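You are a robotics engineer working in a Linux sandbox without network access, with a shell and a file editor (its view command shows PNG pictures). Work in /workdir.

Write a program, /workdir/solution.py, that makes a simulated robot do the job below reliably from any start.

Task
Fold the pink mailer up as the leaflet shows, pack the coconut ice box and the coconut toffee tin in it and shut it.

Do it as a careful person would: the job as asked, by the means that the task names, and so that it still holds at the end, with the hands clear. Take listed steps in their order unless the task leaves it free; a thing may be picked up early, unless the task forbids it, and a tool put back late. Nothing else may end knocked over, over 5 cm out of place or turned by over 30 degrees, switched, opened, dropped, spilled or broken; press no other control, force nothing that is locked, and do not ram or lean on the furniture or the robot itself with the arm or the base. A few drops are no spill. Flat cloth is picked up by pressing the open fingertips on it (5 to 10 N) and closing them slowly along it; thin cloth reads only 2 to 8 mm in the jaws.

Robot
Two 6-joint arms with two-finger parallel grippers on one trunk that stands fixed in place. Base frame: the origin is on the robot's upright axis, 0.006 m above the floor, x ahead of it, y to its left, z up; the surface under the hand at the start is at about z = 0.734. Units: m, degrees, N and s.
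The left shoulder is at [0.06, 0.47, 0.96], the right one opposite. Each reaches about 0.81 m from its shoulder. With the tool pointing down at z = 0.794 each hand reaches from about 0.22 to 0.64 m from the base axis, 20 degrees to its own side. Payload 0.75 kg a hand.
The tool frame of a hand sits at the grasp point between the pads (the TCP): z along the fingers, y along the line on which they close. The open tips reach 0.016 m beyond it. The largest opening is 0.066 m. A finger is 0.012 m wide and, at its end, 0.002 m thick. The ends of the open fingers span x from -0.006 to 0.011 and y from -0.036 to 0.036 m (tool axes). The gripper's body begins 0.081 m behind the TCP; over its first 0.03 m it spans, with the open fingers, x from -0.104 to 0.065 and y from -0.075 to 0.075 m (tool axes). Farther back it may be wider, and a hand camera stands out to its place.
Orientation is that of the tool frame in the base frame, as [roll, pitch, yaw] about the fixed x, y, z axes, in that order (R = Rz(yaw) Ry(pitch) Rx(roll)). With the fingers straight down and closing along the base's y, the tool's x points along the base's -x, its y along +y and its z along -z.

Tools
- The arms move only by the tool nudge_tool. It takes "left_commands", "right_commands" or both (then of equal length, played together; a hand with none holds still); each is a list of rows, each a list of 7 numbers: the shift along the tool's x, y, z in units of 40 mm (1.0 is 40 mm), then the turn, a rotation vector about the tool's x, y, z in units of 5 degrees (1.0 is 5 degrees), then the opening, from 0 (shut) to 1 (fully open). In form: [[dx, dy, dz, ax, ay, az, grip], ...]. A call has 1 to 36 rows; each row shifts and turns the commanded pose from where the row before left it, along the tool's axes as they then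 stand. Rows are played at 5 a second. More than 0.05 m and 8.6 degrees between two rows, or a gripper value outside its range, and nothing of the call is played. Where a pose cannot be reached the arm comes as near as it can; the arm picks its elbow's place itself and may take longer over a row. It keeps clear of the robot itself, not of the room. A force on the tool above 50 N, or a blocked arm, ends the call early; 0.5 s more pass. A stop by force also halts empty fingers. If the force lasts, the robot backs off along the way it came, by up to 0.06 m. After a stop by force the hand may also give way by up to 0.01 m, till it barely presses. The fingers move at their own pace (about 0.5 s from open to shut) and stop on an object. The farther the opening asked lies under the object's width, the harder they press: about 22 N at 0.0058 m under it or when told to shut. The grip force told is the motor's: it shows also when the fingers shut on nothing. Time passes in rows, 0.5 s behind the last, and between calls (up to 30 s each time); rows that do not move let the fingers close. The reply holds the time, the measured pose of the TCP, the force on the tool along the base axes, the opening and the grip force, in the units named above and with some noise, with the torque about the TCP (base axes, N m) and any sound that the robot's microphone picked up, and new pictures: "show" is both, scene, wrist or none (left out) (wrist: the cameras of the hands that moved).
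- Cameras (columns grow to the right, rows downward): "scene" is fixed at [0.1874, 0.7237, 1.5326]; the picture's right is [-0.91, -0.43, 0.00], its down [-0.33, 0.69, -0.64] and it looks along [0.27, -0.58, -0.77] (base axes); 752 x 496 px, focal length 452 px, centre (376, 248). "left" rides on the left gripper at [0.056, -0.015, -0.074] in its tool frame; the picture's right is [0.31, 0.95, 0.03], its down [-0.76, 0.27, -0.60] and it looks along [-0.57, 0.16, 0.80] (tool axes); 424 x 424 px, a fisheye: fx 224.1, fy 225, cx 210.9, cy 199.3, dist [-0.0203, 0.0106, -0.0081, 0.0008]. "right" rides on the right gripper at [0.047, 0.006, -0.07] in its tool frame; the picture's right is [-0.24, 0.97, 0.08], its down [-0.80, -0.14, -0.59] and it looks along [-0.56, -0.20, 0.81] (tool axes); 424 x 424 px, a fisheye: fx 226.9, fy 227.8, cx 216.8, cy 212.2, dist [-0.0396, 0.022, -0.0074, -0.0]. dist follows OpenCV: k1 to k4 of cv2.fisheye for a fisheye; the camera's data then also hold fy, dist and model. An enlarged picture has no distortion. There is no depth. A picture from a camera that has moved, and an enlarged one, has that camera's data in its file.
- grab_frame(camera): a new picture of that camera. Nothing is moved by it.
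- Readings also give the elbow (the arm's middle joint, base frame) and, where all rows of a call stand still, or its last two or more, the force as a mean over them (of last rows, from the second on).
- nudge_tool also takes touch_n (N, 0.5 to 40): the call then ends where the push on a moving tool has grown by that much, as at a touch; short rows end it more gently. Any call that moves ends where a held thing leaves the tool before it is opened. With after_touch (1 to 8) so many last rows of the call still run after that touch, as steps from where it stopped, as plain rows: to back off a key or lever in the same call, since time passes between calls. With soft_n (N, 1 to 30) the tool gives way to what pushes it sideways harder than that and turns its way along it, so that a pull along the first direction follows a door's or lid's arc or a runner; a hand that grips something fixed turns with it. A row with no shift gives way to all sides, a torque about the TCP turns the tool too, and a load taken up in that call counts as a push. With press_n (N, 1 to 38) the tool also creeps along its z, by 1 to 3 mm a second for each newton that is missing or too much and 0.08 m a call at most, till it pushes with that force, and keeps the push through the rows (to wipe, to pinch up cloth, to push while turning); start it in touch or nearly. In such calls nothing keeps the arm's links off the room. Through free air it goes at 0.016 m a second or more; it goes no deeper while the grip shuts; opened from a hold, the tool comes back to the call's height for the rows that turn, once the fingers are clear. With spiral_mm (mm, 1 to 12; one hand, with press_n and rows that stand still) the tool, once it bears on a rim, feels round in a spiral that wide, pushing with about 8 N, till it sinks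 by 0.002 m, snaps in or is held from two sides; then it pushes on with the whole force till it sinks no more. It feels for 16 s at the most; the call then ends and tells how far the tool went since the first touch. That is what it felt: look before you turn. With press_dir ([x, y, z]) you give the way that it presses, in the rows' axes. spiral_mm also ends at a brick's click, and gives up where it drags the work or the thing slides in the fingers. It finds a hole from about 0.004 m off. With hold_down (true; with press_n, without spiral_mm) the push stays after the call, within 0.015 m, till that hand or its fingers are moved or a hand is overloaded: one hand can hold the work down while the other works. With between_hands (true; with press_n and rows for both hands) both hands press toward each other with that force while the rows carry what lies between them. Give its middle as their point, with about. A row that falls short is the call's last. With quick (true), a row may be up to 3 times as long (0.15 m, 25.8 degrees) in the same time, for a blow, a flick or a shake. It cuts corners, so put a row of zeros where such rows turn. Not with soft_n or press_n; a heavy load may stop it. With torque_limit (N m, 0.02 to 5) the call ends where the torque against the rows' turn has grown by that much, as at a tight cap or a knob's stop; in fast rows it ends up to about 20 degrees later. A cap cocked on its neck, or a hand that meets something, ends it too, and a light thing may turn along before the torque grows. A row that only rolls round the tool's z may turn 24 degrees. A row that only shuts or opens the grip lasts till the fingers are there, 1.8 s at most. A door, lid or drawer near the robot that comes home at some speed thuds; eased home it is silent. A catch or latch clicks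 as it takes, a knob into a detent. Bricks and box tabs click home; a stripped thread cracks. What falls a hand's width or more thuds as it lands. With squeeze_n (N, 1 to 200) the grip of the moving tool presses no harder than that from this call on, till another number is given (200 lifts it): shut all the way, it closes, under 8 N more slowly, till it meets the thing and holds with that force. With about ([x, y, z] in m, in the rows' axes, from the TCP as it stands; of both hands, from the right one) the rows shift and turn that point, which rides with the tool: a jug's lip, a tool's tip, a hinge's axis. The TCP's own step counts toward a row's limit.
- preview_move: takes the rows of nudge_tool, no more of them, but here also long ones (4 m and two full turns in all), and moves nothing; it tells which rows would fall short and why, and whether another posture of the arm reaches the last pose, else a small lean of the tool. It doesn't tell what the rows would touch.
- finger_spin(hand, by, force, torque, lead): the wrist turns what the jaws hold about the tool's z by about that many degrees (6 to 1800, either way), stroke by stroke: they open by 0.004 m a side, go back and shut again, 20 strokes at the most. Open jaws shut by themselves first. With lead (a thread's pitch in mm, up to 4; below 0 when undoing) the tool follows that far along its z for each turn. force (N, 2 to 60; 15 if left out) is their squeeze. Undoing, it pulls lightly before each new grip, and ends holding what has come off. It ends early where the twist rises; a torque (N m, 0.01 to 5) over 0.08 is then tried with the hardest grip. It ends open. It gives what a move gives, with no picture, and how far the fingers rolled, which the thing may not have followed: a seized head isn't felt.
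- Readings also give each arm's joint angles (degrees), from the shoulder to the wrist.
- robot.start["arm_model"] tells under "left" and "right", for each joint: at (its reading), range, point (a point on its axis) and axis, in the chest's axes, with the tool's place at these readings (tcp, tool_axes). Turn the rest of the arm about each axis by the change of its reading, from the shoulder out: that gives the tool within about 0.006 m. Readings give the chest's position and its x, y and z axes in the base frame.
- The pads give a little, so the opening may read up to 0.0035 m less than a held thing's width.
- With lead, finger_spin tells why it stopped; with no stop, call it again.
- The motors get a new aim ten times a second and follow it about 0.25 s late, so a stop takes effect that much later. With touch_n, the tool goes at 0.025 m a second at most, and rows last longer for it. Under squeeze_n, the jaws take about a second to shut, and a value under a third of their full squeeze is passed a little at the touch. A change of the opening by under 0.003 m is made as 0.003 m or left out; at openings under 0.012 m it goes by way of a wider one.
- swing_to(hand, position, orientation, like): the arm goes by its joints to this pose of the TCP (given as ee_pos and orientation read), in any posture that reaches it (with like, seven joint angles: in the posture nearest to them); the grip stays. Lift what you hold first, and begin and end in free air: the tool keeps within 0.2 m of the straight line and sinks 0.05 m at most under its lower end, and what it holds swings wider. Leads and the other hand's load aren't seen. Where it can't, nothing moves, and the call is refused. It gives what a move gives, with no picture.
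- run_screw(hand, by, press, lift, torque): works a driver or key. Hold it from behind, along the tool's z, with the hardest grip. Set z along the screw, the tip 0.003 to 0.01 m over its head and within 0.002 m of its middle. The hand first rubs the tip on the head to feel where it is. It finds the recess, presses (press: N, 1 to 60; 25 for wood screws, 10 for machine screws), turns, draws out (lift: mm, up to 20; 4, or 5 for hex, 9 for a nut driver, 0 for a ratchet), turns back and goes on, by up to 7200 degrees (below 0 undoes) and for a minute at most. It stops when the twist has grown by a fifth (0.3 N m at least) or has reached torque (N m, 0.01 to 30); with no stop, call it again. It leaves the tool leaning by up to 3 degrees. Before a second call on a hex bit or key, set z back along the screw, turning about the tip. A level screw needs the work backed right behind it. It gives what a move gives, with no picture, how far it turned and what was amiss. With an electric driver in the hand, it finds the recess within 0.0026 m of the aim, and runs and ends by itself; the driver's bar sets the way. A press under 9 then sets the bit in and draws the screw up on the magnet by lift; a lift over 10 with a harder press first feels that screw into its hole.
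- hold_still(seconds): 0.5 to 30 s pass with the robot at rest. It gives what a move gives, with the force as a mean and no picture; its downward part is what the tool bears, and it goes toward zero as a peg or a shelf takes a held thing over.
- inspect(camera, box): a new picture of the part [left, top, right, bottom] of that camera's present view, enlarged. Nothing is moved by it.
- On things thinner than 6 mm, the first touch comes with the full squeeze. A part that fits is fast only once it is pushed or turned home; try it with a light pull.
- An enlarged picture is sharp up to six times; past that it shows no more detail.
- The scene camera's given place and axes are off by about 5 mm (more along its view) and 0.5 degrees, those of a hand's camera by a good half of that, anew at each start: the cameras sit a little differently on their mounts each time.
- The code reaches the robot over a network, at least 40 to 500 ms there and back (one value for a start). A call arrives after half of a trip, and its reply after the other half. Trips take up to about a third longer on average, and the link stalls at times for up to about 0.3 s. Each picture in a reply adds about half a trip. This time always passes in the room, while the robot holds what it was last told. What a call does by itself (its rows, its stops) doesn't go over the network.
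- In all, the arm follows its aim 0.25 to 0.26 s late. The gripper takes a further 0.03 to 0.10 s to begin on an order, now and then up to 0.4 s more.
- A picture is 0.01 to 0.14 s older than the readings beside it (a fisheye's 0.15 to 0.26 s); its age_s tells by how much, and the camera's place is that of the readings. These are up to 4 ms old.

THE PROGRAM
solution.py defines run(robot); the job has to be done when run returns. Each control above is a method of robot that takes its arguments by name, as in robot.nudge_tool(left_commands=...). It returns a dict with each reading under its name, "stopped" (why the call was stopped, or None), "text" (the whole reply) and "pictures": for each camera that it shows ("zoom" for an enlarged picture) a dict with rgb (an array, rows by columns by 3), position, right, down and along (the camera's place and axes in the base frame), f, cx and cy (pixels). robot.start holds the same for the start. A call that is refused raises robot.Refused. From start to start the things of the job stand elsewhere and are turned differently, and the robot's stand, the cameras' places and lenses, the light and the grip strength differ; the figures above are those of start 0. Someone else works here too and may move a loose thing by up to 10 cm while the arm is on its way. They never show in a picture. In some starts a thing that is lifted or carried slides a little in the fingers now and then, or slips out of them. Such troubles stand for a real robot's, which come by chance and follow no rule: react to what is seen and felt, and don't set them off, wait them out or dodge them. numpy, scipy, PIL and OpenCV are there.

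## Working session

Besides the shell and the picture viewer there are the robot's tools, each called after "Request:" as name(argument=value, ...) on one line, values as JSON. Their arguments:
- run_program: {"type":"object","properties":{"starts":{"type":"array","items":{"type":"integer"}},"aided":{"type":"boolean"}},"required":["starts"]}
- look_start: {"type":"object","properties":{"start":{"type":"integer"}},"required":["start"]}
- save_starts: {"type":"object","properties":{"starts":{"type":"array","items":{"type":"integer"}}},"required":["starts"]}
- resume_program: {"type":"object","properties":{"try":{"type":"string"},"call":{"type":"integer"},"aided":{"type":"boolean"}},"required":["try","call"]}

Start 0 reads:
clock: 0.0
left_ee_pos: [0.3215, 0.2675, 1.0707]
left_orientation: [179.7, -0.3, 179.9]
left_contact_force: [0.4, 0.1, 0.1]
left_wrist_torque: [-0.01, 0.01, -0.02]
left_gripper_width: 0.066
left_gripper_force: 0.1
left_joint angles: [37.8, -5.1, 0.0, 93.9, 0.0, 91.7, 37.6]
left_elbow: [0.0861, 0.4499, 1.2639]
right_ee_pos: [0.3511, -0.0398, 0.9741]
right_orientation: [-179.3, -0.6, -179.8]
right_contact_force: [0.4, 0.3, 0.5]
right_wrist_torque: [0.02, 0.02, -0.02]
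right_gripper_width: 0.066
right_gripper_force: 0.1
right_joint angles: [55.9, 35.5, 0.0, 53.8, 0.1, 91.7, 55.6]
right_elbow: [0.185, -0.2859, 1.1697]
chest position: [0.0001, 0.0, 0.9601]
chest axes: [[1.0, 0.0, 0.0], [0.0, 1.0, 0.0], [0.0, 0.0, 1.0]]
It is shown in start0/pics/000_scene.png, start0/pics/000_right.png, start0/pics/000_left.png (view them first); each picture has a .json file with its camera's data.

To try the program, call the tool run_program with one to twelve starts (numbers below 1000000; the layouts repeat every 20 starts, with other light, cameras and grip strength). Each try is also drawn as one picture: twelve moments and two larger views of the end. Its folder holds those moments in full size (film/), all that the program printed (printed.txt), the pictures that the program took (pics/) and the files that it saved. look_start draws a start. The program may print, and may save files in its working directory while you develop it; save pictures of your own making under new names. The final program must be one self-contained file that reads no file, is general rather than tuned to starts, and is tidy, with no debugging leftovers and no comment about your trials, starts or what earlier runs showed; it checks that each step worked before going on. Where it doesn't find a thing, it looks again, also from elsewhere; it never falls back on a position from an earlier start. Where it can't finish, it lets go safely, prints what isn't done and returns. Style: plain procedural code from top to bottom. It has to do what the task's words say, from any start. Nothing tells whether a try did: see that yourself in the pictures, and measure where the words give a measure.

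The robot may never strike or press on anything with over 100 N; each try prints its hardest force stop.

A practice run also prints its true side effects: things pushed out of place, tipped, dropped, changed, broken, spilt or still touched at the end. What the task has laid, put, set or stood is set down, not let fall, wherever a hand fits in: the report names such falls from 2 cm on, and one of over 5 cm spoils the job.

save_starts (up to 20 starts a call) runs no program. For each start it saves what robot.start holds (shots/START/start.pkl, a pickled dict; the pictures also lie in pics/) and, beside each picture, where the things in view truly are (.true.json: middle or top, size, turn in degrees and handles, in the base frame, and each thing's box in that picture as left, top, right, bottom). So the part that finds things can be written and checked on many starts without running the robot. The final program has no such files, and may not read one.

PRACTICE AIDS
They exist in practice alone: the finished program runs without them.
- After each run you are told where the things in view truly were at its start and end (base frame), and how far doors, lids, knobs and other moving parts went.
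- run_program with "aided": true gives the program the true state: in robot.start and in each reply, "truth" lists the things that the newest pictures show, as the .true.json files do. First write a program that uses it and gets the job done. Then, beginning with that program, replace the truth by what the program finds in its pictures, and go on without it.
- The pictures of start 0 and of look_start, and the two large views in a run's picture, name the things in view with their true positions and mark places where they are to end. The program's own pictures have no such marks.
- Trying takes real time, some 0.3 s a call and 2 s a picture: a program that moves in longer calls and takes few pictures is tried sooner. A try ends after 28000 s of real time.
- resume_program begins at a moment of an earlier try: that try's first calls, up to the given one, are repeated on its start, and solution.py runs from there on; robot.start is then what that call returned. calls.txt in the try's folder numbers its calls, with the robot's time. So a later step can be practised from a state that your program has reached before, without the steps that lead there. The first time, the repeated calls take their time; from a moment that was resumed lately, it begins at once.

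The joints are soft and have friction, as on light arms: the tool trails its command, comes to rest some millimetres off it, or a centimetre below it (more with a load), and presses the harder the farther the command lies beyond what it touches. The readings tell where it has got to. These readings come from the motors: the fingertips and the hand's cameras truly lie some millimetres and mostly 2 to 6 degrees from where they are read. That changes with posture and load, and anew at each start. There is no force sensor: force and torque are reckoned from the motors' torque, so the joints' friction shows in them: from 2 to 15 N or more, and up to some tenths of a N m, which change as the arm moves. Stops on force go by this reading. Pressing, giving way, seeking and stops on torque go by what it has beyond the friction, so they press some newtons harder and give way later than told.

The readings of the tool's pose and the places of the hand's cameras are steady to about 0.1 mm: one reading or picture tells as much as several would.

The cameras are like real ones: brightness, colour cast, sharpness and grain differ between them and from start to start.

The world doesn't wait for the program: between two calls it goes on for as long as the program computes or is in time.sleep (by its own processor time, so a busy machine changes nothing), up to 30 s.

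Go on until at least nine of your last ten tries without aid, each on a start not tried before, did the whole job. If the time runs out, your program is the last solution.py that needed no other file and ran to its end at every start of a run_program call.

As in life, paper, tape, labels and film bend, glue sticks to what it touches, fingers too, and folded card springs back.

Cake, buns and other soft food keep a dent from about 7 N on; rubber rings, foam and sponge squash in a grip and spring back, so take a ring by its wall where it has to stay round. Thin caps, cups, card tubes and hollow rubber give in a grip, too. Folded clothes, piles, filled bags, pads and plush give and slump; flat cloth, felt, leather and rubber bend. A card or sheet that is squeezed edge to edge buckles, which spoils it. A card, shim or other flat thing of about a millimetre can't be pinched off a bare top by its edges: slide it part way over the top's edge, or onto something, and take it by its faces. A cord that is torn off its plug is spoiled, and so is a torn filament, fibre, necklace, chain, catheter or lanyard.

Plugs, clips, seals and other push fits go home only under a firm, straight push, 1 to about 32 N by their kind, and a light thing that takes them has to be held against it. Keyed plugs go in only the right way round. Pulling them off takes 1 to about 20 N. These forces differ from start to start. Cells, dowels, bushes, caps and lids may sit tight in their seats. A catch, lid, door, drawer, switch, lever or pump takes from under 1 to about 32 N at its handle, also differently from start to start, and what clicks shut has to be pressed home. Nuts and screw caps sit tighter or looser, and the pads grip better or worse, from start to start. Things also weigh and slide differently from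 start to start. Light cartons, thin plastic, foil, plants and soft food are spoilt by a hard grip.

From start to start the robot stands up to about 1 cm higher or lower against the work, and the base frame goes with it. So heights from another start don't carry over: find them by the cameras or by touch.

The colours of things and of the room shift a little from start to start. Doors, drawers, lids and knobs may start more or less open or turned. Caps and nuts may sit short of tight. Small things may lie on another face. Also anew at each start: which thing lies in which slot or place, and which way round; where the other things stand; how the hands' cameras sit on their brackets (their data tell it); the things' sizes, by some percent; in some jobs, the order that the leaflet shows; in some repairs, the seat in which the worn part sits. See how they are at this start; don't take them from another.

```bash
cd /workdir && ls -laR . | head -50 && cat start0/pics/*.json; nproc; free -g; python3 -V; python3 -c "import numpy, scipy, cv2, PIL; print(numpy.__version__, scipy.__version__, cv2.__version__, PIL.__version__)"
```

```text
.:
total 16
drwxr-xr-x  4 agent agent 4096 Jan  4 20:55 .
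drwxr-xr-x 22 root  root  4096 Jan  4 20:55 ..
drwxr-xr-x  2 agent agent 4096 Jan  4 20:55 pics
drwxr-xr-x  3 agent agent 4096 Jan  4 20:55 start0

./pics:
total 8
drwxr-xr-x 2 agent agent 4096 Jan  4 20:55 .
drwxr-xr-x 4 agent agent 4096 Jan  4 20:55 ..

./start0:
total 12
drwxr-xr-x 3 agent agent 4096 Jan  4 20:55 .
drwxr-xr-x 4 agent agent 4096 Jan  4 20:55 ..
drwxr-xr-x 2 agent agent 4096 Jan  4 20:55 pics

./start0/pics:
total 1056
drwxr-xr-x 2 agent agent   4096 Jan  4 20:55 .
drwxr-xr-x 3 agent agent   4096 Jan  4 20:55 ..
-rw-r--r-- 1 agent agent    273 Jan  1  1970 000_left.json
-rw-r--r-- 1 agent agent 258596 Jan  1  1970 000_left.png
-rw-r--r-- 1 agent agent    273 Jan  1  1970 000_right.json
-rw-r--r-- 1 agent agent 247107 Jan  1  1970 000_right.png
-rw-r--r-- 1 agent agent    197 Jan  1  1970 000_scene.json
-rw-r--r-- 1 agent agent 546765 Jan  1  1970 000_scene.png
{"position": [0.2665, 0.2526, 1.1454], "right": [-0.3111, 0.95, -0.0252], "down": [0.7595, 0.2644, 0.5943], "along": [0.5713, 0.1658, -0.8039], "f": 224.1, "cx": 210.9, "cy": 199.3, "fy": 225.0, "dist": [-0.0203, 0.0106, -0.0081, 0.0008], "model": "fisheye", "age_s": 0.24}{"position": [0.3046, -0.0321, 1.0454], "right": [0.2335, 0.9676, -0.0965], "down": [0.803, -0.1359, 0.5803], "along": [0.5484, -0.213, -0.8087], "f": 226.9, "cx": 216.8, "cy": 212.2, "fy": 227.8, "dist": [-0.0396, 0.022, -0.0074, -0.0], "model": "fisheye", "age_s": 0.227}{"position": [0.1874, 0.7237, 1.5326], "right": [-0.9051, -0.4252, 0.0], "down": [-0.3261, 0.694, -0.6419], "along": [0.2729, -0.581, -0.7668], "f": 451.7, "cx": 376.0, "cy": 248.0, "age_s": 0.025}2
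               total        used        free      shared  buff/cache   available
Mem:               3           0           3           0           0           3
Swap:              0           0           0
Python 3.13.15
2.3.5 1.16.1 4.12.0 12.3.0
```

View /workdir/start0/pics/000_scene.png

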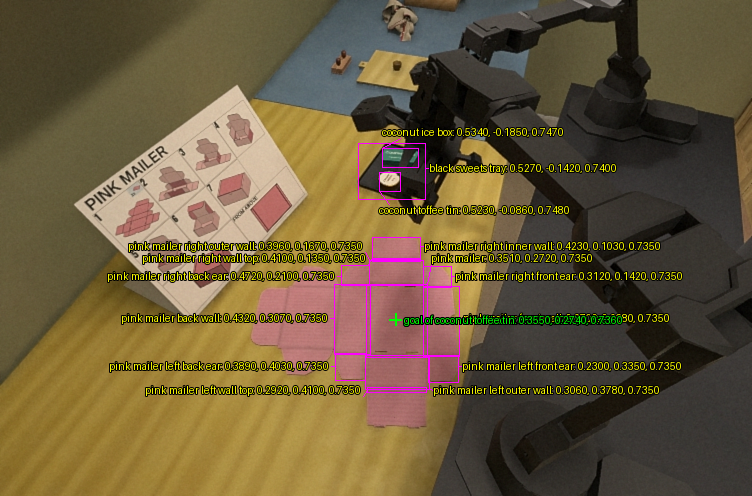

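View /workdir/start0/pics/000_right.png

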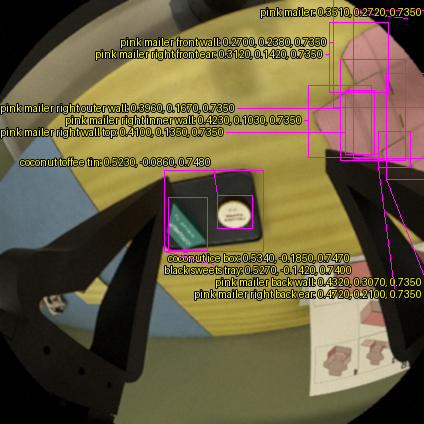

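View /workdir/start0/pics/000_left.png

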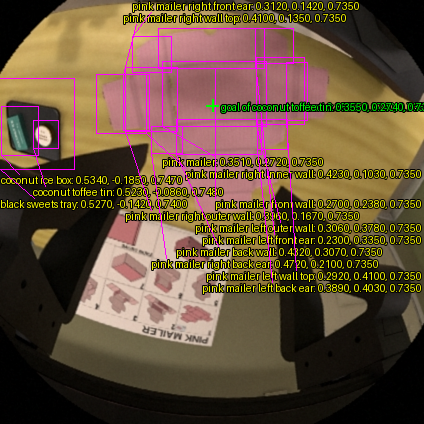

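Request:
save_starts(starts=[0,1,2,3,4,5,6,7,8,9,10,11,12,13,14,15,16,17,18,19])

```text
shots/0: start.pkl, pics/000_scene.true.json, pics/000_right.true.json, pics/000_left.true.json
shots/1: start.pkl, pics/000_scene.true.json, pics/000_right.true.json, pics/000_left.true.json
shots/2: start.pkl, pics/000_scene.true.json, pics/000_right.true.json, pics/000_left.true.json
shots/3: start.pkl, pics/000_scene.true.json, pics/000_right.true.json, pics/000_left.true.json
shots/4: start.pkl, pics/000_scene.true.json, pics/000_right.true.json, pics/000_left.true.json
shots/5: start.pkl, pics/000_scene.true.json, pics/000_right.true.json, pics/000_left.true.json
shots/6: start.pkl, pics/000_scene.true.json, pics/000_right.true.json, pics/000_left.true.json
shots/7: start.pkl, pics/000_scene.true.json, pics/000_right.true.json, pics/000_left.true.json
shots/8: start.pkl, pics/000_scene.true.json, pics/000_right.true.json, pics/000_left.true.json
shots/9: start.pkl, pics/000_scene.true.json, pics/000_right.true.json, pics/000_left.true.json
shots/10: start.pkl, pics/000_scene.true.json, pics/000_right.true.json, pics/000_left.true.json
shots/11: start.pkl, pics/000_scene.true.json, pics/000_right.true.json, pics/000_left.true.json
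shots/12: start.pkl, pics/000_scene.true.json, pics/000_right.true.json, pics/000_left.true.json
shots/13: start.pkl, pics/000_scene.true.json, pics/000_right.true.json, pics/000_left.true.json
shots/14: start.pkl, pics/000_scene.true.json, pics/000_right.true.json, pics/000_left.true.json
shots/15: start.pkl, pics/000_scene.true.json, pics/000_right.true.json, pics/000_left.true.json
shots/16: start.pkl, pics/000_scene.true.json, pics/000_right.true.json, pics/000_left.true.json
shots/17: start.pkl, pics/000_scene.true.json, pics/000_right.true.json, pics/000_left.true.json
shots/18: start.pkl, pics/000_scene.true.json, pics/000_right.true.json, pics/000_left.true.json
shots/19: start.pkl, pics/000_scene.true.json, pics/000_right.true.json, pics/000_left.true.json
```

```bash
cd /workdir && ls -R shots/0 && cat shots/0/pics/000_scene.true.json && python3 -c "
import pickle
s=pickle.load(open('shots/0/start.pkl','rb'))
for k,v in s.items():
    if k=='pictures':
        for c,p in v.items(): print(c,{a:(b if a!='rgb' else b.shape) for a,b in p.items()})
    else: print(k,':',v)
"
```

```text
shots/0:
pics
start.pkl

shots/0/pics:
000_left.json
000_left.png
000_left.true.json
000_right.json
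000_right.png
000_right.true.json
000_scene.json
000_scene.png
000_scene.true.json
{"time_s": 0.0, "things": [{"name": "pink mailer", "centre": [0.351, 0.272, 0.735], "size": [0.166, 0.113, 0.003], "yaw": -67.0, "tilt": 0, "foot_top_z": [0.733, 0.736], "box": [366, 284, 427, 357]}, {"name": "coconut ice box", "centre": [0.534, -0.185, 0.747], "size": [0.094, 0.05, 0.019], "yaw": -163.0, "tilt": 0, "foot_top_z": [0.738, 0.757], "box": [382, 148, 418, 167]}, {"name": "pink mailer inside", "top": [0.355, 0.274, 0.736], "size": [0.122, 0.086], "yaw": -67.0}, {"name": "coconut toffee tin", "centre": [0.523, -0.086, 0.748], "size": [0.054, 0.054, 0.02], "yaw": -93.0, "tilt": 0, "foot_top_z": [0.738, 0.758], "box": [379, 172, 400, 191]}, {"name": "pink mailer right inner wall", "centre": [0.423, 0.103, 0.735], "handles": [[0.432, 0.082, 0.735]], "moves": "turns", "axis": [-0.92, -0.39, 0.0], "pivot": [0.411, 0.132, 0.735], "now": 0.0, "shut_open": [90.0, 0.0], "box": [372, 237, 420, 259]}, {"name": "pink mailer right wall top", "centre": [0.41, 0.135, 0.735], "moves": "turns", "axis": [-0.92, -0.39, 0.0], "pivot": [0.408, 0.138, 0.735], "now": 0.0, "shut_open": [90.0, 0.0], "box": [372, 258, 420, 261]}, {"name": "pink mailer right front ear", "centre": [0.312, 0.142, 0.735], "handles": [[0.324, 0.126, 0.735]], "moves": "turns", "axis": [-0.92, -0.39, 0.0], "pivot": [0.301, 0.164, 0.735], "now": -0.0, "shut_open": [90.0, 0.0], "box": [423, 266, 451, 287]}, {"name": "black sweets tray", "centre": [0.527, -0.142, 0.74], "size": [0.145, 0.192, 0.012], "yaw": 179.0, "tilt": 0, "foot_top_z": [0.733, 0.746], "box": [358, 143, 425, 199]}, {"name": "pink mailer right outer wall", "centre": [0.396, 0.167, 0.735], "moves": "turns", "axis": [-0.92, -0.39, 0.0], "pivot": [0.384, 0.196, 0.735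], "now": -0.0, "shut_open": [90.0, 0.0], "box": [369, 260, 423, 285]}, {"name": "pink mailer front wall", "centre": [0.27, 0.238, 0.735], "moves": "turns", "axis": [-0.39, 0.92, 0.0], "pivot": [0.299, 0.25, 0.735], "now": 0.0, "shut_open": [90.0, 0.0], "box": [423, 286, 459, 356]}, {"name": "pink mailer left outer wall", "centre": [0.306, 0.378, 0.735], "moves": "turns", "axis": [0.92, 0.39, 0.0], "pivot": [0.318, 0.349, 0.735], "now": -0.0, "shut_open": [90.0, 0.0], "box": [365, 355, 429, 389]}, {"name": "pink mailer left front ear", "centre": [0.23, 0.335, 0.735], "handles": [[0.226, 0.354, 0.735]], "moves": "turns", "axis": [0.92, 0.39, 0.0], "pivot": [0.238, 0.311, 0.735], "now": -0.0, "shut_open": [90.0, 0.0], "box": [428, 355, 458, 382]}, {"name": "pink mailer back wall", "centre": [0.432, 0.307, 0.735], "moves": "turns", "axis": [0.39, -0.92, 0.0], "pivot": [0.403, 0.295, 0.735], "now": -0.0, "shut_open": [90.0, 0.0], "box": [334, 284, 370, 354]}, {"name": "pink mailer right back ear", "centre": [0.472, 0.21, 0.735], "handles": [[0.476, 0.191, 0.735]], "moves": "turns", "axis": [-0.92, -0.39, 0.0], "pivot": [0.464, 0.234, 0.735], "now": 0.0, "shut_open": [90.0, 0.0], "box": [341, 265, 369, 285]}, {"name": "pink mailer left wall top", "centre": [0.292, 0.41, 0.735], "moves": "turns", "axis": [0.92, 0.39, 0.0], "pivot": [0.293, 0.407, 0.735], "now": 0.0, "shut_open": [90.0, 0.0], "box": [367, 387, 426, 392]}, {"name": "pink mailer left back ear", "centre": [0.389, 0.403, 0.735], "handles": [[0.378, 0.419, 0.735]], "moves": "turns", "axis": [0.92, 0.39, 0.0], "pivot": [0.401, 0.381, 0.735], "now": 0.0, "shut_open": [90.0, 0.0], "box": [335, 353, 365, 380]}]}stopped : None
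text : clock: 0.0
left_ee_pos: [0.3215, 0.2675, 1.0707]
left_orientation: [179.7, -0.3, 179.9]
left_contact_force: [0.4, 0.1, 0.1]
left_wrist_torque: [-0.01, 0.01, -0.02]
left_gripper_width: 0.066
left_gripper_force: 0.1
left_joint angles: [37.8, -5.1, 0.0, 93.9, 0.0, 91.7, 37.6]
left_elbow: [0.0861, 0.4499, 1.2639]
right_ee_pos: [0.3511, -0.0398, 0.9741]
right_orientation: [-179.3, -0.6, -179.8]
right_contact_force: [0.4, 0.3, 0.5]
right_wrist_torque: [0.02, 0.02, -0.02]
right_gripper_width: 0.066
right_gripper_force: 0.1
right_joint angles: [55.9, 35.5, 0.0, 53.8, 0.1, 91.7, 55.6]
right_elbow: [0.185, -0.2859, 1.1697]
chest position: [0.0001, 0.0, 0.9601]
chest axes: [[1.0, 0.0, 0.0], [0.0, 1.0, 0.0], [0.0, 0.0, 1.0]]
clock : 0.0
left_ee_pos : [0.3215, 0.2675, 1.0707]
left_orientation : [179.7, -0.3, 179.9]
left_contact_force : [0.4, 0.1, 0.1]
left_wrist_torque : [-0.01, 0.01, -0.02]
left_gripper_width : 0.066
left_gripper_force : 0.1
left_joint angles : [37.8, -5.1, 0.0, 93.9, 0.0, 91.7, 37.6]
left_elbow : [0.0861, 0.4499, 1.2639]
right_ee_pos : [0.3511, -0.0398, 0.9741]
right_orientation : [-179.3, -0.6, -179.8]
right_contact_force : [0.4, 0.3, 0.5]
right_wrist_torque : [0.02, 0.02, -0.02]
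right_gripper_width : 0.066
right_gripper_force : 0.1
right_joint angles : [55.9, 35.5, 0.0, 53.8, 0.1, 91.7, 55.6]
right_elbow : [0.185, -0.2859, 1.1697]
chest position : [0.0001, 0.0, 0.9601]
chest axes : [[1.0, 0.0, 0.0], [0.0, 1.0, 0.0], [0.0, 0.0, 1.0]]
scene {'position': array([0.1874, 0.7237, 1.5326]), 'right': array([-0.9051, -0.4252,  0.    ]), 'down': array([-0.3261,  0.694 , -0.6419]), 'along': array([ 0.2729, -0.581 , -0.7668]), 'f': 451.7, 'cx': 376.0, 'cy': 248.0, 'age_s': 0.025, 'rgb': (496, 752, 3)}
right {'position': array([ 0.3046, -0.0321,  1.0454]), 'right': array([ 0.2335,  0.9676, -0.0965]), 'down': array([ 0.803 , -0.1359,  0.5803]), 'along': array([ 0.5484, -0.213 , -0.8087]), 'f': 226.9, 'cx': 216.8, 'cy': 212.2, 'fy': 227.8, 'dist': array([-0.0396,  0.022 , -0.0074, -0.    ]), 'model': 'fisheye', 'age_s': 0.227, 'rgb': (424, 424, 3)}
left {'position': array([0.2665, 0.2526, 1.1454]), 'right': array([-0.3111,  0.95  , -0.0252]), 'down': array([0.7595, 0.2644, 0.5943]), 'along': array([ 0.5713,  0.1658, -0.8039]), 'f': 224.1, 'cx': 210.9, 'cy': 199.3, 'fy': 225.0, 'dist': array([-0.0203,  0.0106, -0.0081,  0.0008]), 'model': 'fisheye', 'age_s': 0.24, 'rgb': (424, 424, 3)}
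arm_model : {'left': {'at': [37.76, -5.13, 0.0, 93.94, -0.01, 91.7, 37.62], 'range': [[-175.0, 175.0], [-104.0, 70.0], [0.0, 0.0], [2.0, 178.0], [-175.0, 175.0], [-105.0, 126.0], [-175.0, 175.0]], 'point': [[0.06, 0.47, -0.0481], [0.06, 0.47, 0.0], [0.06, 0.47, 0.0], [0.0857, 0.4501, 0.3041], [0.2438, 0.3277, 0.3083], [0.3228, 0.2665, 0.3104], [0.3221, 0.267, 0.2056]], 'axis': [[0.0, 0.0, -1.0], [0.6123, 0.7906, 0.0], [0.0, 0.0, 0.0], [0.6123, 0.7906, 0.0], [-0.7904, 0.6122, -0.0209], [0.6123, 0.7906, 0.0002], [0.0068, -0.0056, 1.0]], 'slides': [False, False, False, False, False, False, False], 'tcp': [0.3215, 0.2676, 0.1106], 'tool_axes': [[-1.0, 0.0016, 0.006], [0.0017, 1.0, 0.0056], [-0.006, 0.0056, -1.0]]}, 'right': {'at': [55.85, 35.48, 0.0, 53.76, 0.11, 91.66, 55.65], 'range': [[-175.0, 175.0], [-104.0, 70.0], [0.0, 0.0], [2.0, 178.0], [-175.0, 175.0], [-105.0, 126.0], [-175.0, 175.0]], 'point': [[0.06, -0.47, -0.048], [0.06, -0.47, 0.0], [0.06, -0.47, 0.0], [0.185, -0.2858, 0.2097], [0.2972, -0.1203, 0.2124], [0.3534, -0.0375, 0.2137], [0.3523, -0.0388, 0.109]], 'axis': [[0.0, 0.0, 1.0], [-0.8276, 0.5613, 0.0], [0.0, 0.0, 0.0], [-0.8276, 0.5613, 0.0], [0.5613, 0.8275, 0.0132], [-0.8276, 0.5613, 0.0019], [-0.0105, -0.012, -0.9999]], 'slides': [False, False, False, False, False, False, False], 'tcp': [0.3513, -0.0399, 0.014], 'tool_axes': [[-0.9999, -0.0028, 0.0097], [-0.0029, 0.9999, -0.012], [-0.0097, -0.012, -0.9999]]}}
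```

```bash
cd /workdir && mkdir -p my && cat > my/mont.py <<'E'
import pickle, numpy as np, cv2, json
ims=[]
for i in range(20):
    s=pickle.load(open(f'shots/{i}/start.pkl','rb'))
    im=s['pictures']['scene']['rgb'][:,:,::-1].copy()
    cv2.putText(im,str(i),(10,30),0,1,(0,255,255),2)
    ims.append(im)
for k in range(0,20,4):
    cv2.imwrite(f'my/m{k}.png',np.vstack([np.hstack(ims[k:k+2]),np.hstack(ims[k+2:k+4])]))
for i in range(20):
    s=pickle.load(open(f'shots/{i}/start.pkl','rb'))
    T={}
    for c in ['scene','left','right']:
        for t in json.load(open(f'shots/{i}/pics/000_{c}.true.json'))['things']: T[t['name']]=t
    print(i, 'L',s['left_ee_pos'],'R',s['right_ee_pos'],'cam',s['pictures']['scene']['position'], s['pictures']['scene']['f'], s['chest position'])
    for n in T:
        if 'moves' not in T[n]: print('   ',n,T[n].get('centre',T[n].get('top')),T[n]['size'],T[n]['yaw'],T[n].get('tilt'),T[n].get('foot_top_z'))
E
python3 my/mont.py; python3 -c "
import json
for t in json.load(open('shots/0/pics/000_left.true.json'))['things']: print(t)"
```

```text
0 L [0.3215, 0.2675, 1.0707] R [0.3511, -0.0398, 0.9741] cam [0.1874 0.7237 1.5326] 451.7 [0.0001, 0.0, 0.9601]
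    pink mailer [0.351, 0.272, 0.735] [0.166, 0.113, 0.003] -67.0 0 [0.733, 0.736]
    coconut ice box [0.534, -0.185, 0.747] [0.094, 0.05, 0.019] -163.0 0 [0.738, 0.757]
    pink mailer inside [0.355, 0.274, 0.736] [0.122, 0.086] -67.0 None None
    coconut toffee tin [0.523, -0.086, 0.748] [0.054, 0.054, 0.02] -93.0 0 [0.738, 0.758]
    black sweets tray [0.527, -0.142, 0.74] [0.145, 0.192, 0.012] 179.0 0 [0.733, 0.746]
1 L [0.3529, 0.0358, 1.0061] R [0.3151, -0.361, 1.0664] cam [ 0.1509 -0.1944  1.7315] 508.4 [-0.0001, -0.0001, 0.9601]
    pink mailer [0.305, 0.019, 0.741] [0.166, 0.113, 0.003] -109.0 0 [0.74, 0.743]
    coconut ice box [0.367, -0.392, 0.753] [0.097, 0.052, 0.019] -161.0 0 [0.744, 0.763]
    pink mailer inside [0.309, 0.018, 0.743] [0.122, 0.086] -109.0 None None
    coconut toffee tin [0.418, -0.315, 0.753] [0.051, 0.051, 0.018] 25.0 0 [0.744, 0.762]
2 L [0.4152, 0.3475, 1.0401] R [0.3866, -0.6278, 0.9946] cam [ 0.4388 -0.8189  1.6271] 681.4 [-0.0001, 0.0, 0.9599]
    pink mailer [0.4, 0.257, 0.747] [0.166, 0.113, 0.003] -47.0 0 [0.745, 0.748]
    coconut ice box [0.564, 0.02, 0.759] [0.083, 0.044, 0.02] 59.0 0 [0.75, 0.769]
    pink mailer inside [0.403, 0.259, 0.748] [0.122, 0.086] -47.0 None None
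    coconut toffee tin [0.608, -0.065, 0.76] [0.058, 0.058, 0.02] -32.0 0 [0.75, 0.769]
3 L [0.3196, 0.1538, 1.0218] R [0.3322, -0.1227, 1.0098] cam [ 0.2561 -0.6557  1.3879] 681.4 [-0.0001, -0.0, 0.9599]
    pink mailer [0.318, 0.143, 0.738] [0.166, 0.113, 0.003] -70.0 0 [0.736, 0.739]
    coconut ice box [0.49, -0.18, 0.751] [0.085, 0.045, 0.02] 14.0 0 [0.74, 0.761]
    pink mailer inside [0.321, 0.144, 0.739] [0.122, 0.086] -70.0 None None
    coconut toffee tin [0.458, -0.097, 0.75] [0.058, 0.058, 0.019] 123.0 0 [0.74, 0.76]
    black sweets tray [0.465, -0.15, 0.742] [0.146, 0.186, 0.012] -166.0 0 [0.736, 0.748]
4 L [0.3606, 0.211, 0.9712] R [0.3403, -0.0979, 0.9762] cam [ 0.1227 -0.3672  1.6391] 513.9 [0.0001, -0.0002, 0.9602]
    pink mailer [0.318, 0.199, 0.74] [0.166, 0.113, 0.003] -71.0 0 [0.738, 0.741]
    coconut ice box [0.446, -0.172, 0.752] [0.089, 0.047, 0.02] -95.0 0 [0.742, 0.762]
    pink mailer inside [0.322, 0.2, 0.741] [0.122, 0.086] -71.0 None None
    coconut toffee tin [0.357, -0.174, 0.751] [0.056, 0.056, 0.018] -47.0 0 [0.742, 0.76]
    black sweets tray [0.401, -0.175, 0.744] [0.155, 0.21, 0.012] -74.0 0 [0.738, 0.75]
5 L [0.4342, 0.2122, 0.9627] R [0.3203, -0.1509, 1.0104] cam [ 0.2252 -0.653   1.3491] 681.4 [-0.0, -0.0001, 0.9601]
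    pink mailer [0.321, 0.121, 0.733] [0.166, 0.113, 0.003] -90.0 0 [0.732, 0.735]
    coconut ice box [0.491, -0.234, 0.745] [0.089, 0.048, 0.018] 20.0 0 [0.736, 0.753]
    pink mailer inside [0.325, 0.121, 0.735] [0.122, 0.086] -90.0 None None
    coconut toffee tin [0.456, -0.139, 0.745] [0.054, 0.054, 0.019] -170.0 0 [0.736, 0.754]
6 L [0.3778, 0.2673, 1.0188] R [0.2886, -0.0273, 1.0243] cam [ 0.48   -0.4883  1.4795] 613.7 [0.0001, 0.0001, 0.9601]
    pink mailer [0.385, 0.248, 0.748] [0.166, 0.113, 0.003] -92.0 0 [0.747, 0.75]
    coconut ice box [0.538, -0.087, 0.761] [0.09, 0.048, 0.019] -14.0 0 [0.751, 0.77]
    pink mailer inside [0.389, 0.248, 0.75] [0.122, 0.086] -92.0 None None
    coconut toffee tin [0.46, -0.033, 0.76] [0.057, 0.057, 0.019] 105.0 0 [0.751, 0.77]
7 L [0.4187, 0.2448, 1.0062] R [0.3272, -0.1345, 1.0423] cam [0.2647 0.6709 1.4686] 480.1 [0.0001, 0.0, 0.96]
    pink mailer [0.362, 0.169, 0.746] [0.166, 0.113, 0.003] -92.0 0 [0.744, 0.747]
    coconut ice box [0.444, -0.171, 0.757] [0.093, 0.05, 0.018] -141.0 0 [0.748, 0.766]
    pink mailer inside [0.366, 0.168, 0.747] [0.122, 0.086] -92.0 None None
    coconut toffee tin [0.485, -0.241, 0.757] [0.055, 0.055, 0.018] -122.0 0 [0.748, 0.766]
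8 L [0.2707, 0.1045, 1.063] R [0.3256, -0.1389, 0.9886] cam [0.1178 0.7764 1.3445] 624.7 [-0.0, -0.0002, 0.9601]
    pink mailer [0.352, 0.136, 0.734] [0.166, 0.113, 0.003] -121.0 0 [0.733, 0.736]
    coconut ice box [0.358, -0.223, 0.747] [0.096, 0.051, 0.02] 90.0 0 [0.737, 0.757]
    pink mailer inside [0.355, 0.134, 0.736] [0.122, 0.086] -121.0 None None
    coconut toffee tin [0.429, -0.244, 0.746] [0.057, 0.057, 0.019] 128.0 0 [0.737, 0.756]
    black sweets tray [0.399, -0.221, 0.739] [0.147, 0.198, 0.012] 74.0 0 [0.733, 0.745]
9 L [0.3876, 0.2292, 0.9735] R [0.3821, -0.1696, 0.9826] cam [ 0.0884 -0.3997  1.5917] 629.1 [0.0001, 0.0001, 0.9601]
    pink mailer [0.362, 0.153, 0.746] [0.166, 0.113, 0.003] -83.0 0 [0.744, 0.747]
    coconut ice box [0.469, -0.195, 0.758] [0.094, 0.05, 0.02] -132.0 0 [0.748, 0.769]
    pink mailer inside [0.366, 0.153, 0.747] [0.122, 0.086] -83.0 None None
    coconut toffee tin [0.411, -0.145, 0.758] [0.051, 0.051, 0.019] -154.0 0 [0.748, 0.768]
    black sweets tray [0.441, -0.159, 0.75] [0.158, 0.188, 0.012] -154.0 0 [0.744, 0.756]
10 L [0.2867, 0.0465, 1.0539] R [0.4279, -0.3245, 0.9832] cam [-0.2165 -0.9368  2.177 ] 681.4 [0.0, 0.0, 0.9601]
    pink mailer [0.334, 0.07, 0.745] [0.166, 0.113, 0.003] -112.0 0 [0.744, 0.747]
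    coconut ice box [0.259, -0.34, 0.758] [0.095, 0.051, 0.019] -92.0 0 [0.748, 0.767]
    pink mailer inside [0.338, 0.068, 0.747] [0.122, 0.086] -112.0 None None
    coconut toffee tin [0.336, -0.372, 0.758] [0.055, 0.055, 0.021] 118.0 0 [0.748, 0.769]
    black sweets tray [0.304, -0.346, 0.75] [0.142, 0.208, 0.013] 64.0 0 [0.744, 0.757]
11 L [0.4121, 0.3476, 1.0548] R [0.282, -0.0693, 1.0693] cam [-0.3006 -0.7247  2.0844] 681.4 [0.0001, 0.0001, 0.9601]
    pink mailer [0.398, 0.296, 0.748] [0.166, 0.113, 0.003] -49.0 0 [0.746, 0.749]
    coconut ice box [0.517, -0.139, 0.76] [0.087, 0.046, 0.02] 135.0 0 [0.75, 0.77]
    pink mailer inside [0.401, 0.298, 0.749] [0.122, 0.086] -49.0 None None
    coconut toffee tin [0.466, -0.18, 0.759] [0.052, 0.052, 0.018] -48.0 0 [0.75, 0.768]
12 L [0.3913, 0.1458, 0.9423] R [0.3786, -0.1771, 0.9886] cam [-0.1412 -0.4577  1.5144] 644.3 [0.0001, 0.0, 0.9601]
    pink mailer [0.295, 0.15, 0.738] [0.166, 0.113, 0.003] -97.0 0 [0.736, 0.739]
    coconut ice box [0.333, -0.259, 0.75] [0.086, 0.046, 0.02] -68.0 0 [0.74, 0.76]
    pink mailer inside [0.299, 0.149, 0.739] [0.122, 0.086] -97.0 None None
    coconut toffee tin [0.302, -0.165, 0.75] [0.058, 0.058, 0.019] -114.0 0 [0.74, 0.759]
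    black sweets tray [0.31, -0.231, 0.742] [0.157, 0.203, 0.012] -174.0 0 [0.736, 0.748]
13 L [0.3453, 0.0776, 1.0115] R [0.346, -0.2357, 1.0307] cam [0.1094 0.9349 1.6351] 681.4 [-0.0, 0.0, 0.9599]
    pink mailer [0.324, 0.075, 0.747] [0.166, 0.113, 0.003] -85.0 0 [0.746, 0.749]
    coconut ice box [0.447, -0.259, 0.759] [0.094, 0.05, 0.019] 95.0 0 [0.75, 0.769]
    pink mailer inside [0.328, 0.075, 0.749] [0.122, 0.086] -85.0 None None
    coconut toffee tin [0.512, -0.321, 0.759] [0.053, 0.053, 0.018] -165.0 0 [0.75, 0.768]
14 L [0.3515, 0.043, 0.9707] R [0.3937, -0.426, 1.0066] cam [0.325  0.4243 1.6134] 519.0 [0.0002, -0.0, 0.9602]
    pink mailer [0.315, 0.001, 0.735] [0.166, 0.113, 0.003] -109.0 0 [0.733, 0.736]
    coconut ice box [0.423, -0.36, 0.747] [0.087, 0.046, 0.019] -121.0 0 [0.737, 0.756]
    pink mailer inside [0.319, 0.0, 0.736] [0.122, 0.086] -109.0 None None
    coconut toffee tin [0.376, -0.316, 0.747] [0.051, 0.051, 0.02] -34.0 0 [0.737, 0.758]
    black sweets tray [0.407, -0.341, 0.739] [0.143, 0.196, 0.012] -102.0 0 [0.733, 0.745]
15 L [0.3103, 0.1707, 1.0561] R [0.3313, -0.1255, 1.0486] cam [0.2167 0.6757 1.4468] 497.5 [0.0001, -0.0, 0.96]
    pink mailer [0.343, 0.15, 0.743] [0.166, 0.113, 0.003] -91.0 0 [0.742, 0.745]
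    coconut ice box [0.406, -0.207, 0.755] [0.085, 0.045, 0.018] -69.0 0 [0.746, 0.764]
    pink mailer inside [0.347, 0.15, 0.745] [0.122, 0.086] -91.0 None None
    coconut toffee tin [0.499, -0.217, 0.755] [0.053, 0.053, 0.018] 11.0 0 [0.746, 0.764]
    black sweets tray [0.451, -0.225, 0.748] [0.148, 0.214, 0.012] 87.0 0 [0.742, 0.754]
16 L [0.3358, 0.1117, 0.9816] R [0.3773, -0.1804, 1.0016] cam [-0.1924  0.8537  1.6414] 681.4 [0.0002, -0.0001, 0.96]
    pink mailer [0.362, 0.114, 0.744] [0.166, 0.113, 0.003] -97.0 0 [0.743, 0.746]
    coconut ice box [0.368, -0.241, 0.757] [0.097, 0.052, 0.02] -92.0 0 [0.747, 0.766]
    pink mailer inside [0.366, 0.114, 0.746] [0.122, 0.086] -97.0 None None
    coconut toffee tin [0.271, -0.255, 0.756] [0.059, 0.059, 0.019] -99.0 0 [0.747, 0.766]
    black sweets tray [0.328, -0.245, 0.749] [0.146, 0.191, 0.012] -70.0 0 [0.743, 0.755]
17 L [0.3363, 0.1104, 0.9928] R [0.3179, -0.7282, 1.0557] cam [ 0.1269 -0.8692  1.6386] 477.0 [0.0, 0.0001, 0.9599]
    pink mailer [0.358, 0.13, 0.749] [0.166, 0.113, 0.003] -66.0 0 [0.747, 0.75]
    coconut ice box [0.55, -0.177, 0.761] [0.086, 0.046, 0.02] -154.0 0 [0.751, 0.771]
    pink mailer inside [0.361, 0.132, 0.75] [0.122, 0.086] -66.0 None None
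    coconut toffee tin [0.579, -0.298, 0.76] [0.058, 0.058, 0.018] -114.0 0 [0.751, 0.769]
18 L [0.3399, 0.0993, 1.0028] R [0.3977, -0.2578, 1.001] cam [ 0.1036 -0.0282  1.7085] 550.5 [-0.0, 0.0001, 0.9599]
    pink mailer [0.323, 0.063, 0.733] [0.166, 0.113, 0.003] -85.0 0 [0.731, 0.734]
    coconut ice box [0.456, -0.249, 0.745] [0.089, 0.047, 0.02] -77.0 0 [0.735, 0.755]
    pink mailer inside [0.327, 0.063, 0.734] [0.122, 0.086] -85.0 None None
    coconut toffee tin [0.392, -0.268, 0.745] [0.058, 0.058, 0.019] -129.0 0 [0.735, 0.754]
    black sweets tray [0.434, -0.258, 0.737] [0.145, 0.202, 0.012] -94.0 0 [0.731, 0.743]
19 L [0.3541, 0.013, 0.9811] R [0.3919, -0.411, 1.0409] cam [-0.062  -1.0279  1.5061] 681.4 [0.0001, 0.0, 0.9598]
    pink mailer [0.317, -0.016, 0.749] [0.166, 0.113, 0.003] -84.0 0 [0.748, 0.751]
    coconut ice box [0.492, -0.355, 0.762] [0.084, 0.045, 0.02] -174.0 0 [0.752, 0.772]
    pink mailer inside [0.321, -0.015, 0.751] [0.122, 0.086] -84.0 None None
    coconut toffee tin [0.428, -0.289, 0.762] [0.054, 0.054, 0.02] -21.0 0 [0.752, 0.772]
{'name': 'pink mailer', 'centre': [0.351, 0.272, 0.735], 'size': [0.166, 0.113, 0.003], 'yaw': -67.0, 'tilt': 0, 'foot_top_z': [0.733, 0.736], 'box': [162, 61, 266, 126]}
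{'name': 'coconut ice box', 'centre': [0.534, -0.185, 0.747], 'size': [0.094, 0.05, 0.019], 'yaw': -163.0, 'tilt': 0, 'foot_top_z': [0.738, 0.757], 'box': [1, 106, 38, 155]}
{'name': 'pink mailer inside', 'top': [0.355, 0.274, 0.736], 'size': [0.122, 0.086], 'yaw': -67.0}
{'name': 'coconut toffee tin', 'centre': [0.523, -0.086, 0.748], 'size': [0.054, 0.054, 0.02], 'yaw': -93.0, 'tilt': 0, 'foot_top_z': [0.738, 0.758], 'box': [33, 120, 58, 148]}
{'name': 'pink mailer right inner wall', 'centre': [0.423, 0.103, 0.735], 'handles': [[0.432, 0.082, 0.735]], 'moves': 'turns', 'axis': [-0.92, -0.39, 0.0], 'pivot': [0.411, 0.132, 0.735], 'now': 0.0, 'shut_open': [90.0, 0.0], 'box': [96, 74, 146, 133]}
{'name': 'pink mailer right wall top', 'centre': [0.41, 0.135, 0.735], 'moves': 'turns', 'axis': [-0.92, -0.39, 0.0], 'pivot': [0.408, 0.138, 0.735], 'now': 0.0, 'shut_open': [90.0, 0.0], 'box': [123, 74, 149, 130]}
{'name': 'pink mailer right front ear', 'centre': [0.312, 0.142, 0.735], 'handles': [[0.324, 0.126, 0.735]], 'moves': 'turns', 'axis': [-0.92, -0.39, 0.0], 'pivot': [0.301, 0.164, 0.735], 'now': -0.0, 'shut_open': [90.0, 0.0], 'box': [132, 36, 171, 72]}
{'name': 'black sweets tray', 'centre': [0.527, -0.142, 0.74], 'size': [0.145, 0.192, 0.012], 'yaw': 179.0, 'tilt': 0, 'foot_top_z': [0.733, 0.746], 'box': [-5, 78, 74, 169]}
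{'name': 'pink mailer right outer wall', 'centre': [0.396, 0.167, 0.735], 'moves': 'turns', 'axis': [-0.92, -0.39, 0.0], 'pivot': [0.384, 0.196, 0.735], 'now': -0.0, 'shut_open': [90.0, 0.0], 'box': [125, 67, 177, 131]}
{'name': 'pink mailer front wall', 'centre': [0.27, 0.238, 0.735], 'moves': 'turns', 'axis': [-0.39, 0.92, 0.0], 'pivot': [0.299, 0.25, 0.735], 'now': 0.0, 'shut_open': [90.0, 0.0], 'box': [158, 28, 264, 68]}
{'name': 'pink mailer left outer wall', 'centre': [0.306, 0.378, 0.735], 'moves': 'turns', 'axis': [0.92, 0.39, 0.0], 'pivot': [0.318, 0.349, 0.735], 'now': -0.0, 'shut_open': [90.0, 0.0], 'box': [256, 57, 304, 124]}
{'name': 'pink mailer left front ear', 'centre': [0.23, 0.335, 0.735], 'handles': [[0.226, 0.354, 0.735]], 'moves': 'turns', 'axis': [0.92, 0.39, 0.0], 'pivot': [0.238, 0.311, 0.735], 'now': -0.0, 'shut_open': [90.0, 0.0], 'box': [255, 28, 293, 63]}
{'name': 'pink mailer back wall', 'centre': [0.432, 0.307, 0.735], 'moves': 'turns', 'axis': [0.39, -0.92, 0.0], 'pivot': [0.403, 0.295, 0.735], 'now': -0.0, 'shut_open': [90.0, 0.0], 'box': [176, 119, 261, 154]}
{'name': 'pink mailer right back ear', 'centre': [0.472, 0.21, 0.735], 'handles': [[0.476, 0.191, 0.735]], 'moves': 'turns', 'axis': [-0.92, -0.39, 0.0], 'pivot': [0.464, 0.234, 0.735], 'now': 0.0, 'shut_open': [90.0, 0.0], 'box': [151, 126, 182, 153]}
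{'name': 'pink mailer left wall top', 'centre': [0.292, 0.41, 0.735], 'moves': 'turns', 'axis': [0.92, 0.39, 0.0], 'pivot': [0.293, 0.407, 0.735], 'now': 0.0, 'shut_open': [90.0, 0.0], 'box': [286, 62, 307, 120]}
{'name': 'pink mailer left back ear', 'centre': [0.389, 0.403, 0.735], 'handles': [[0.378, 0.419, 0.735]], 'moves': 'turns', 'axis': [0.92, 0.39, 0.0], 'pivot': [0.401, 0.381, 0.735], 'now': 0.0, 'shut_open': [90.0, 0.0], 'box': [257, 119, 287, 149]}
```

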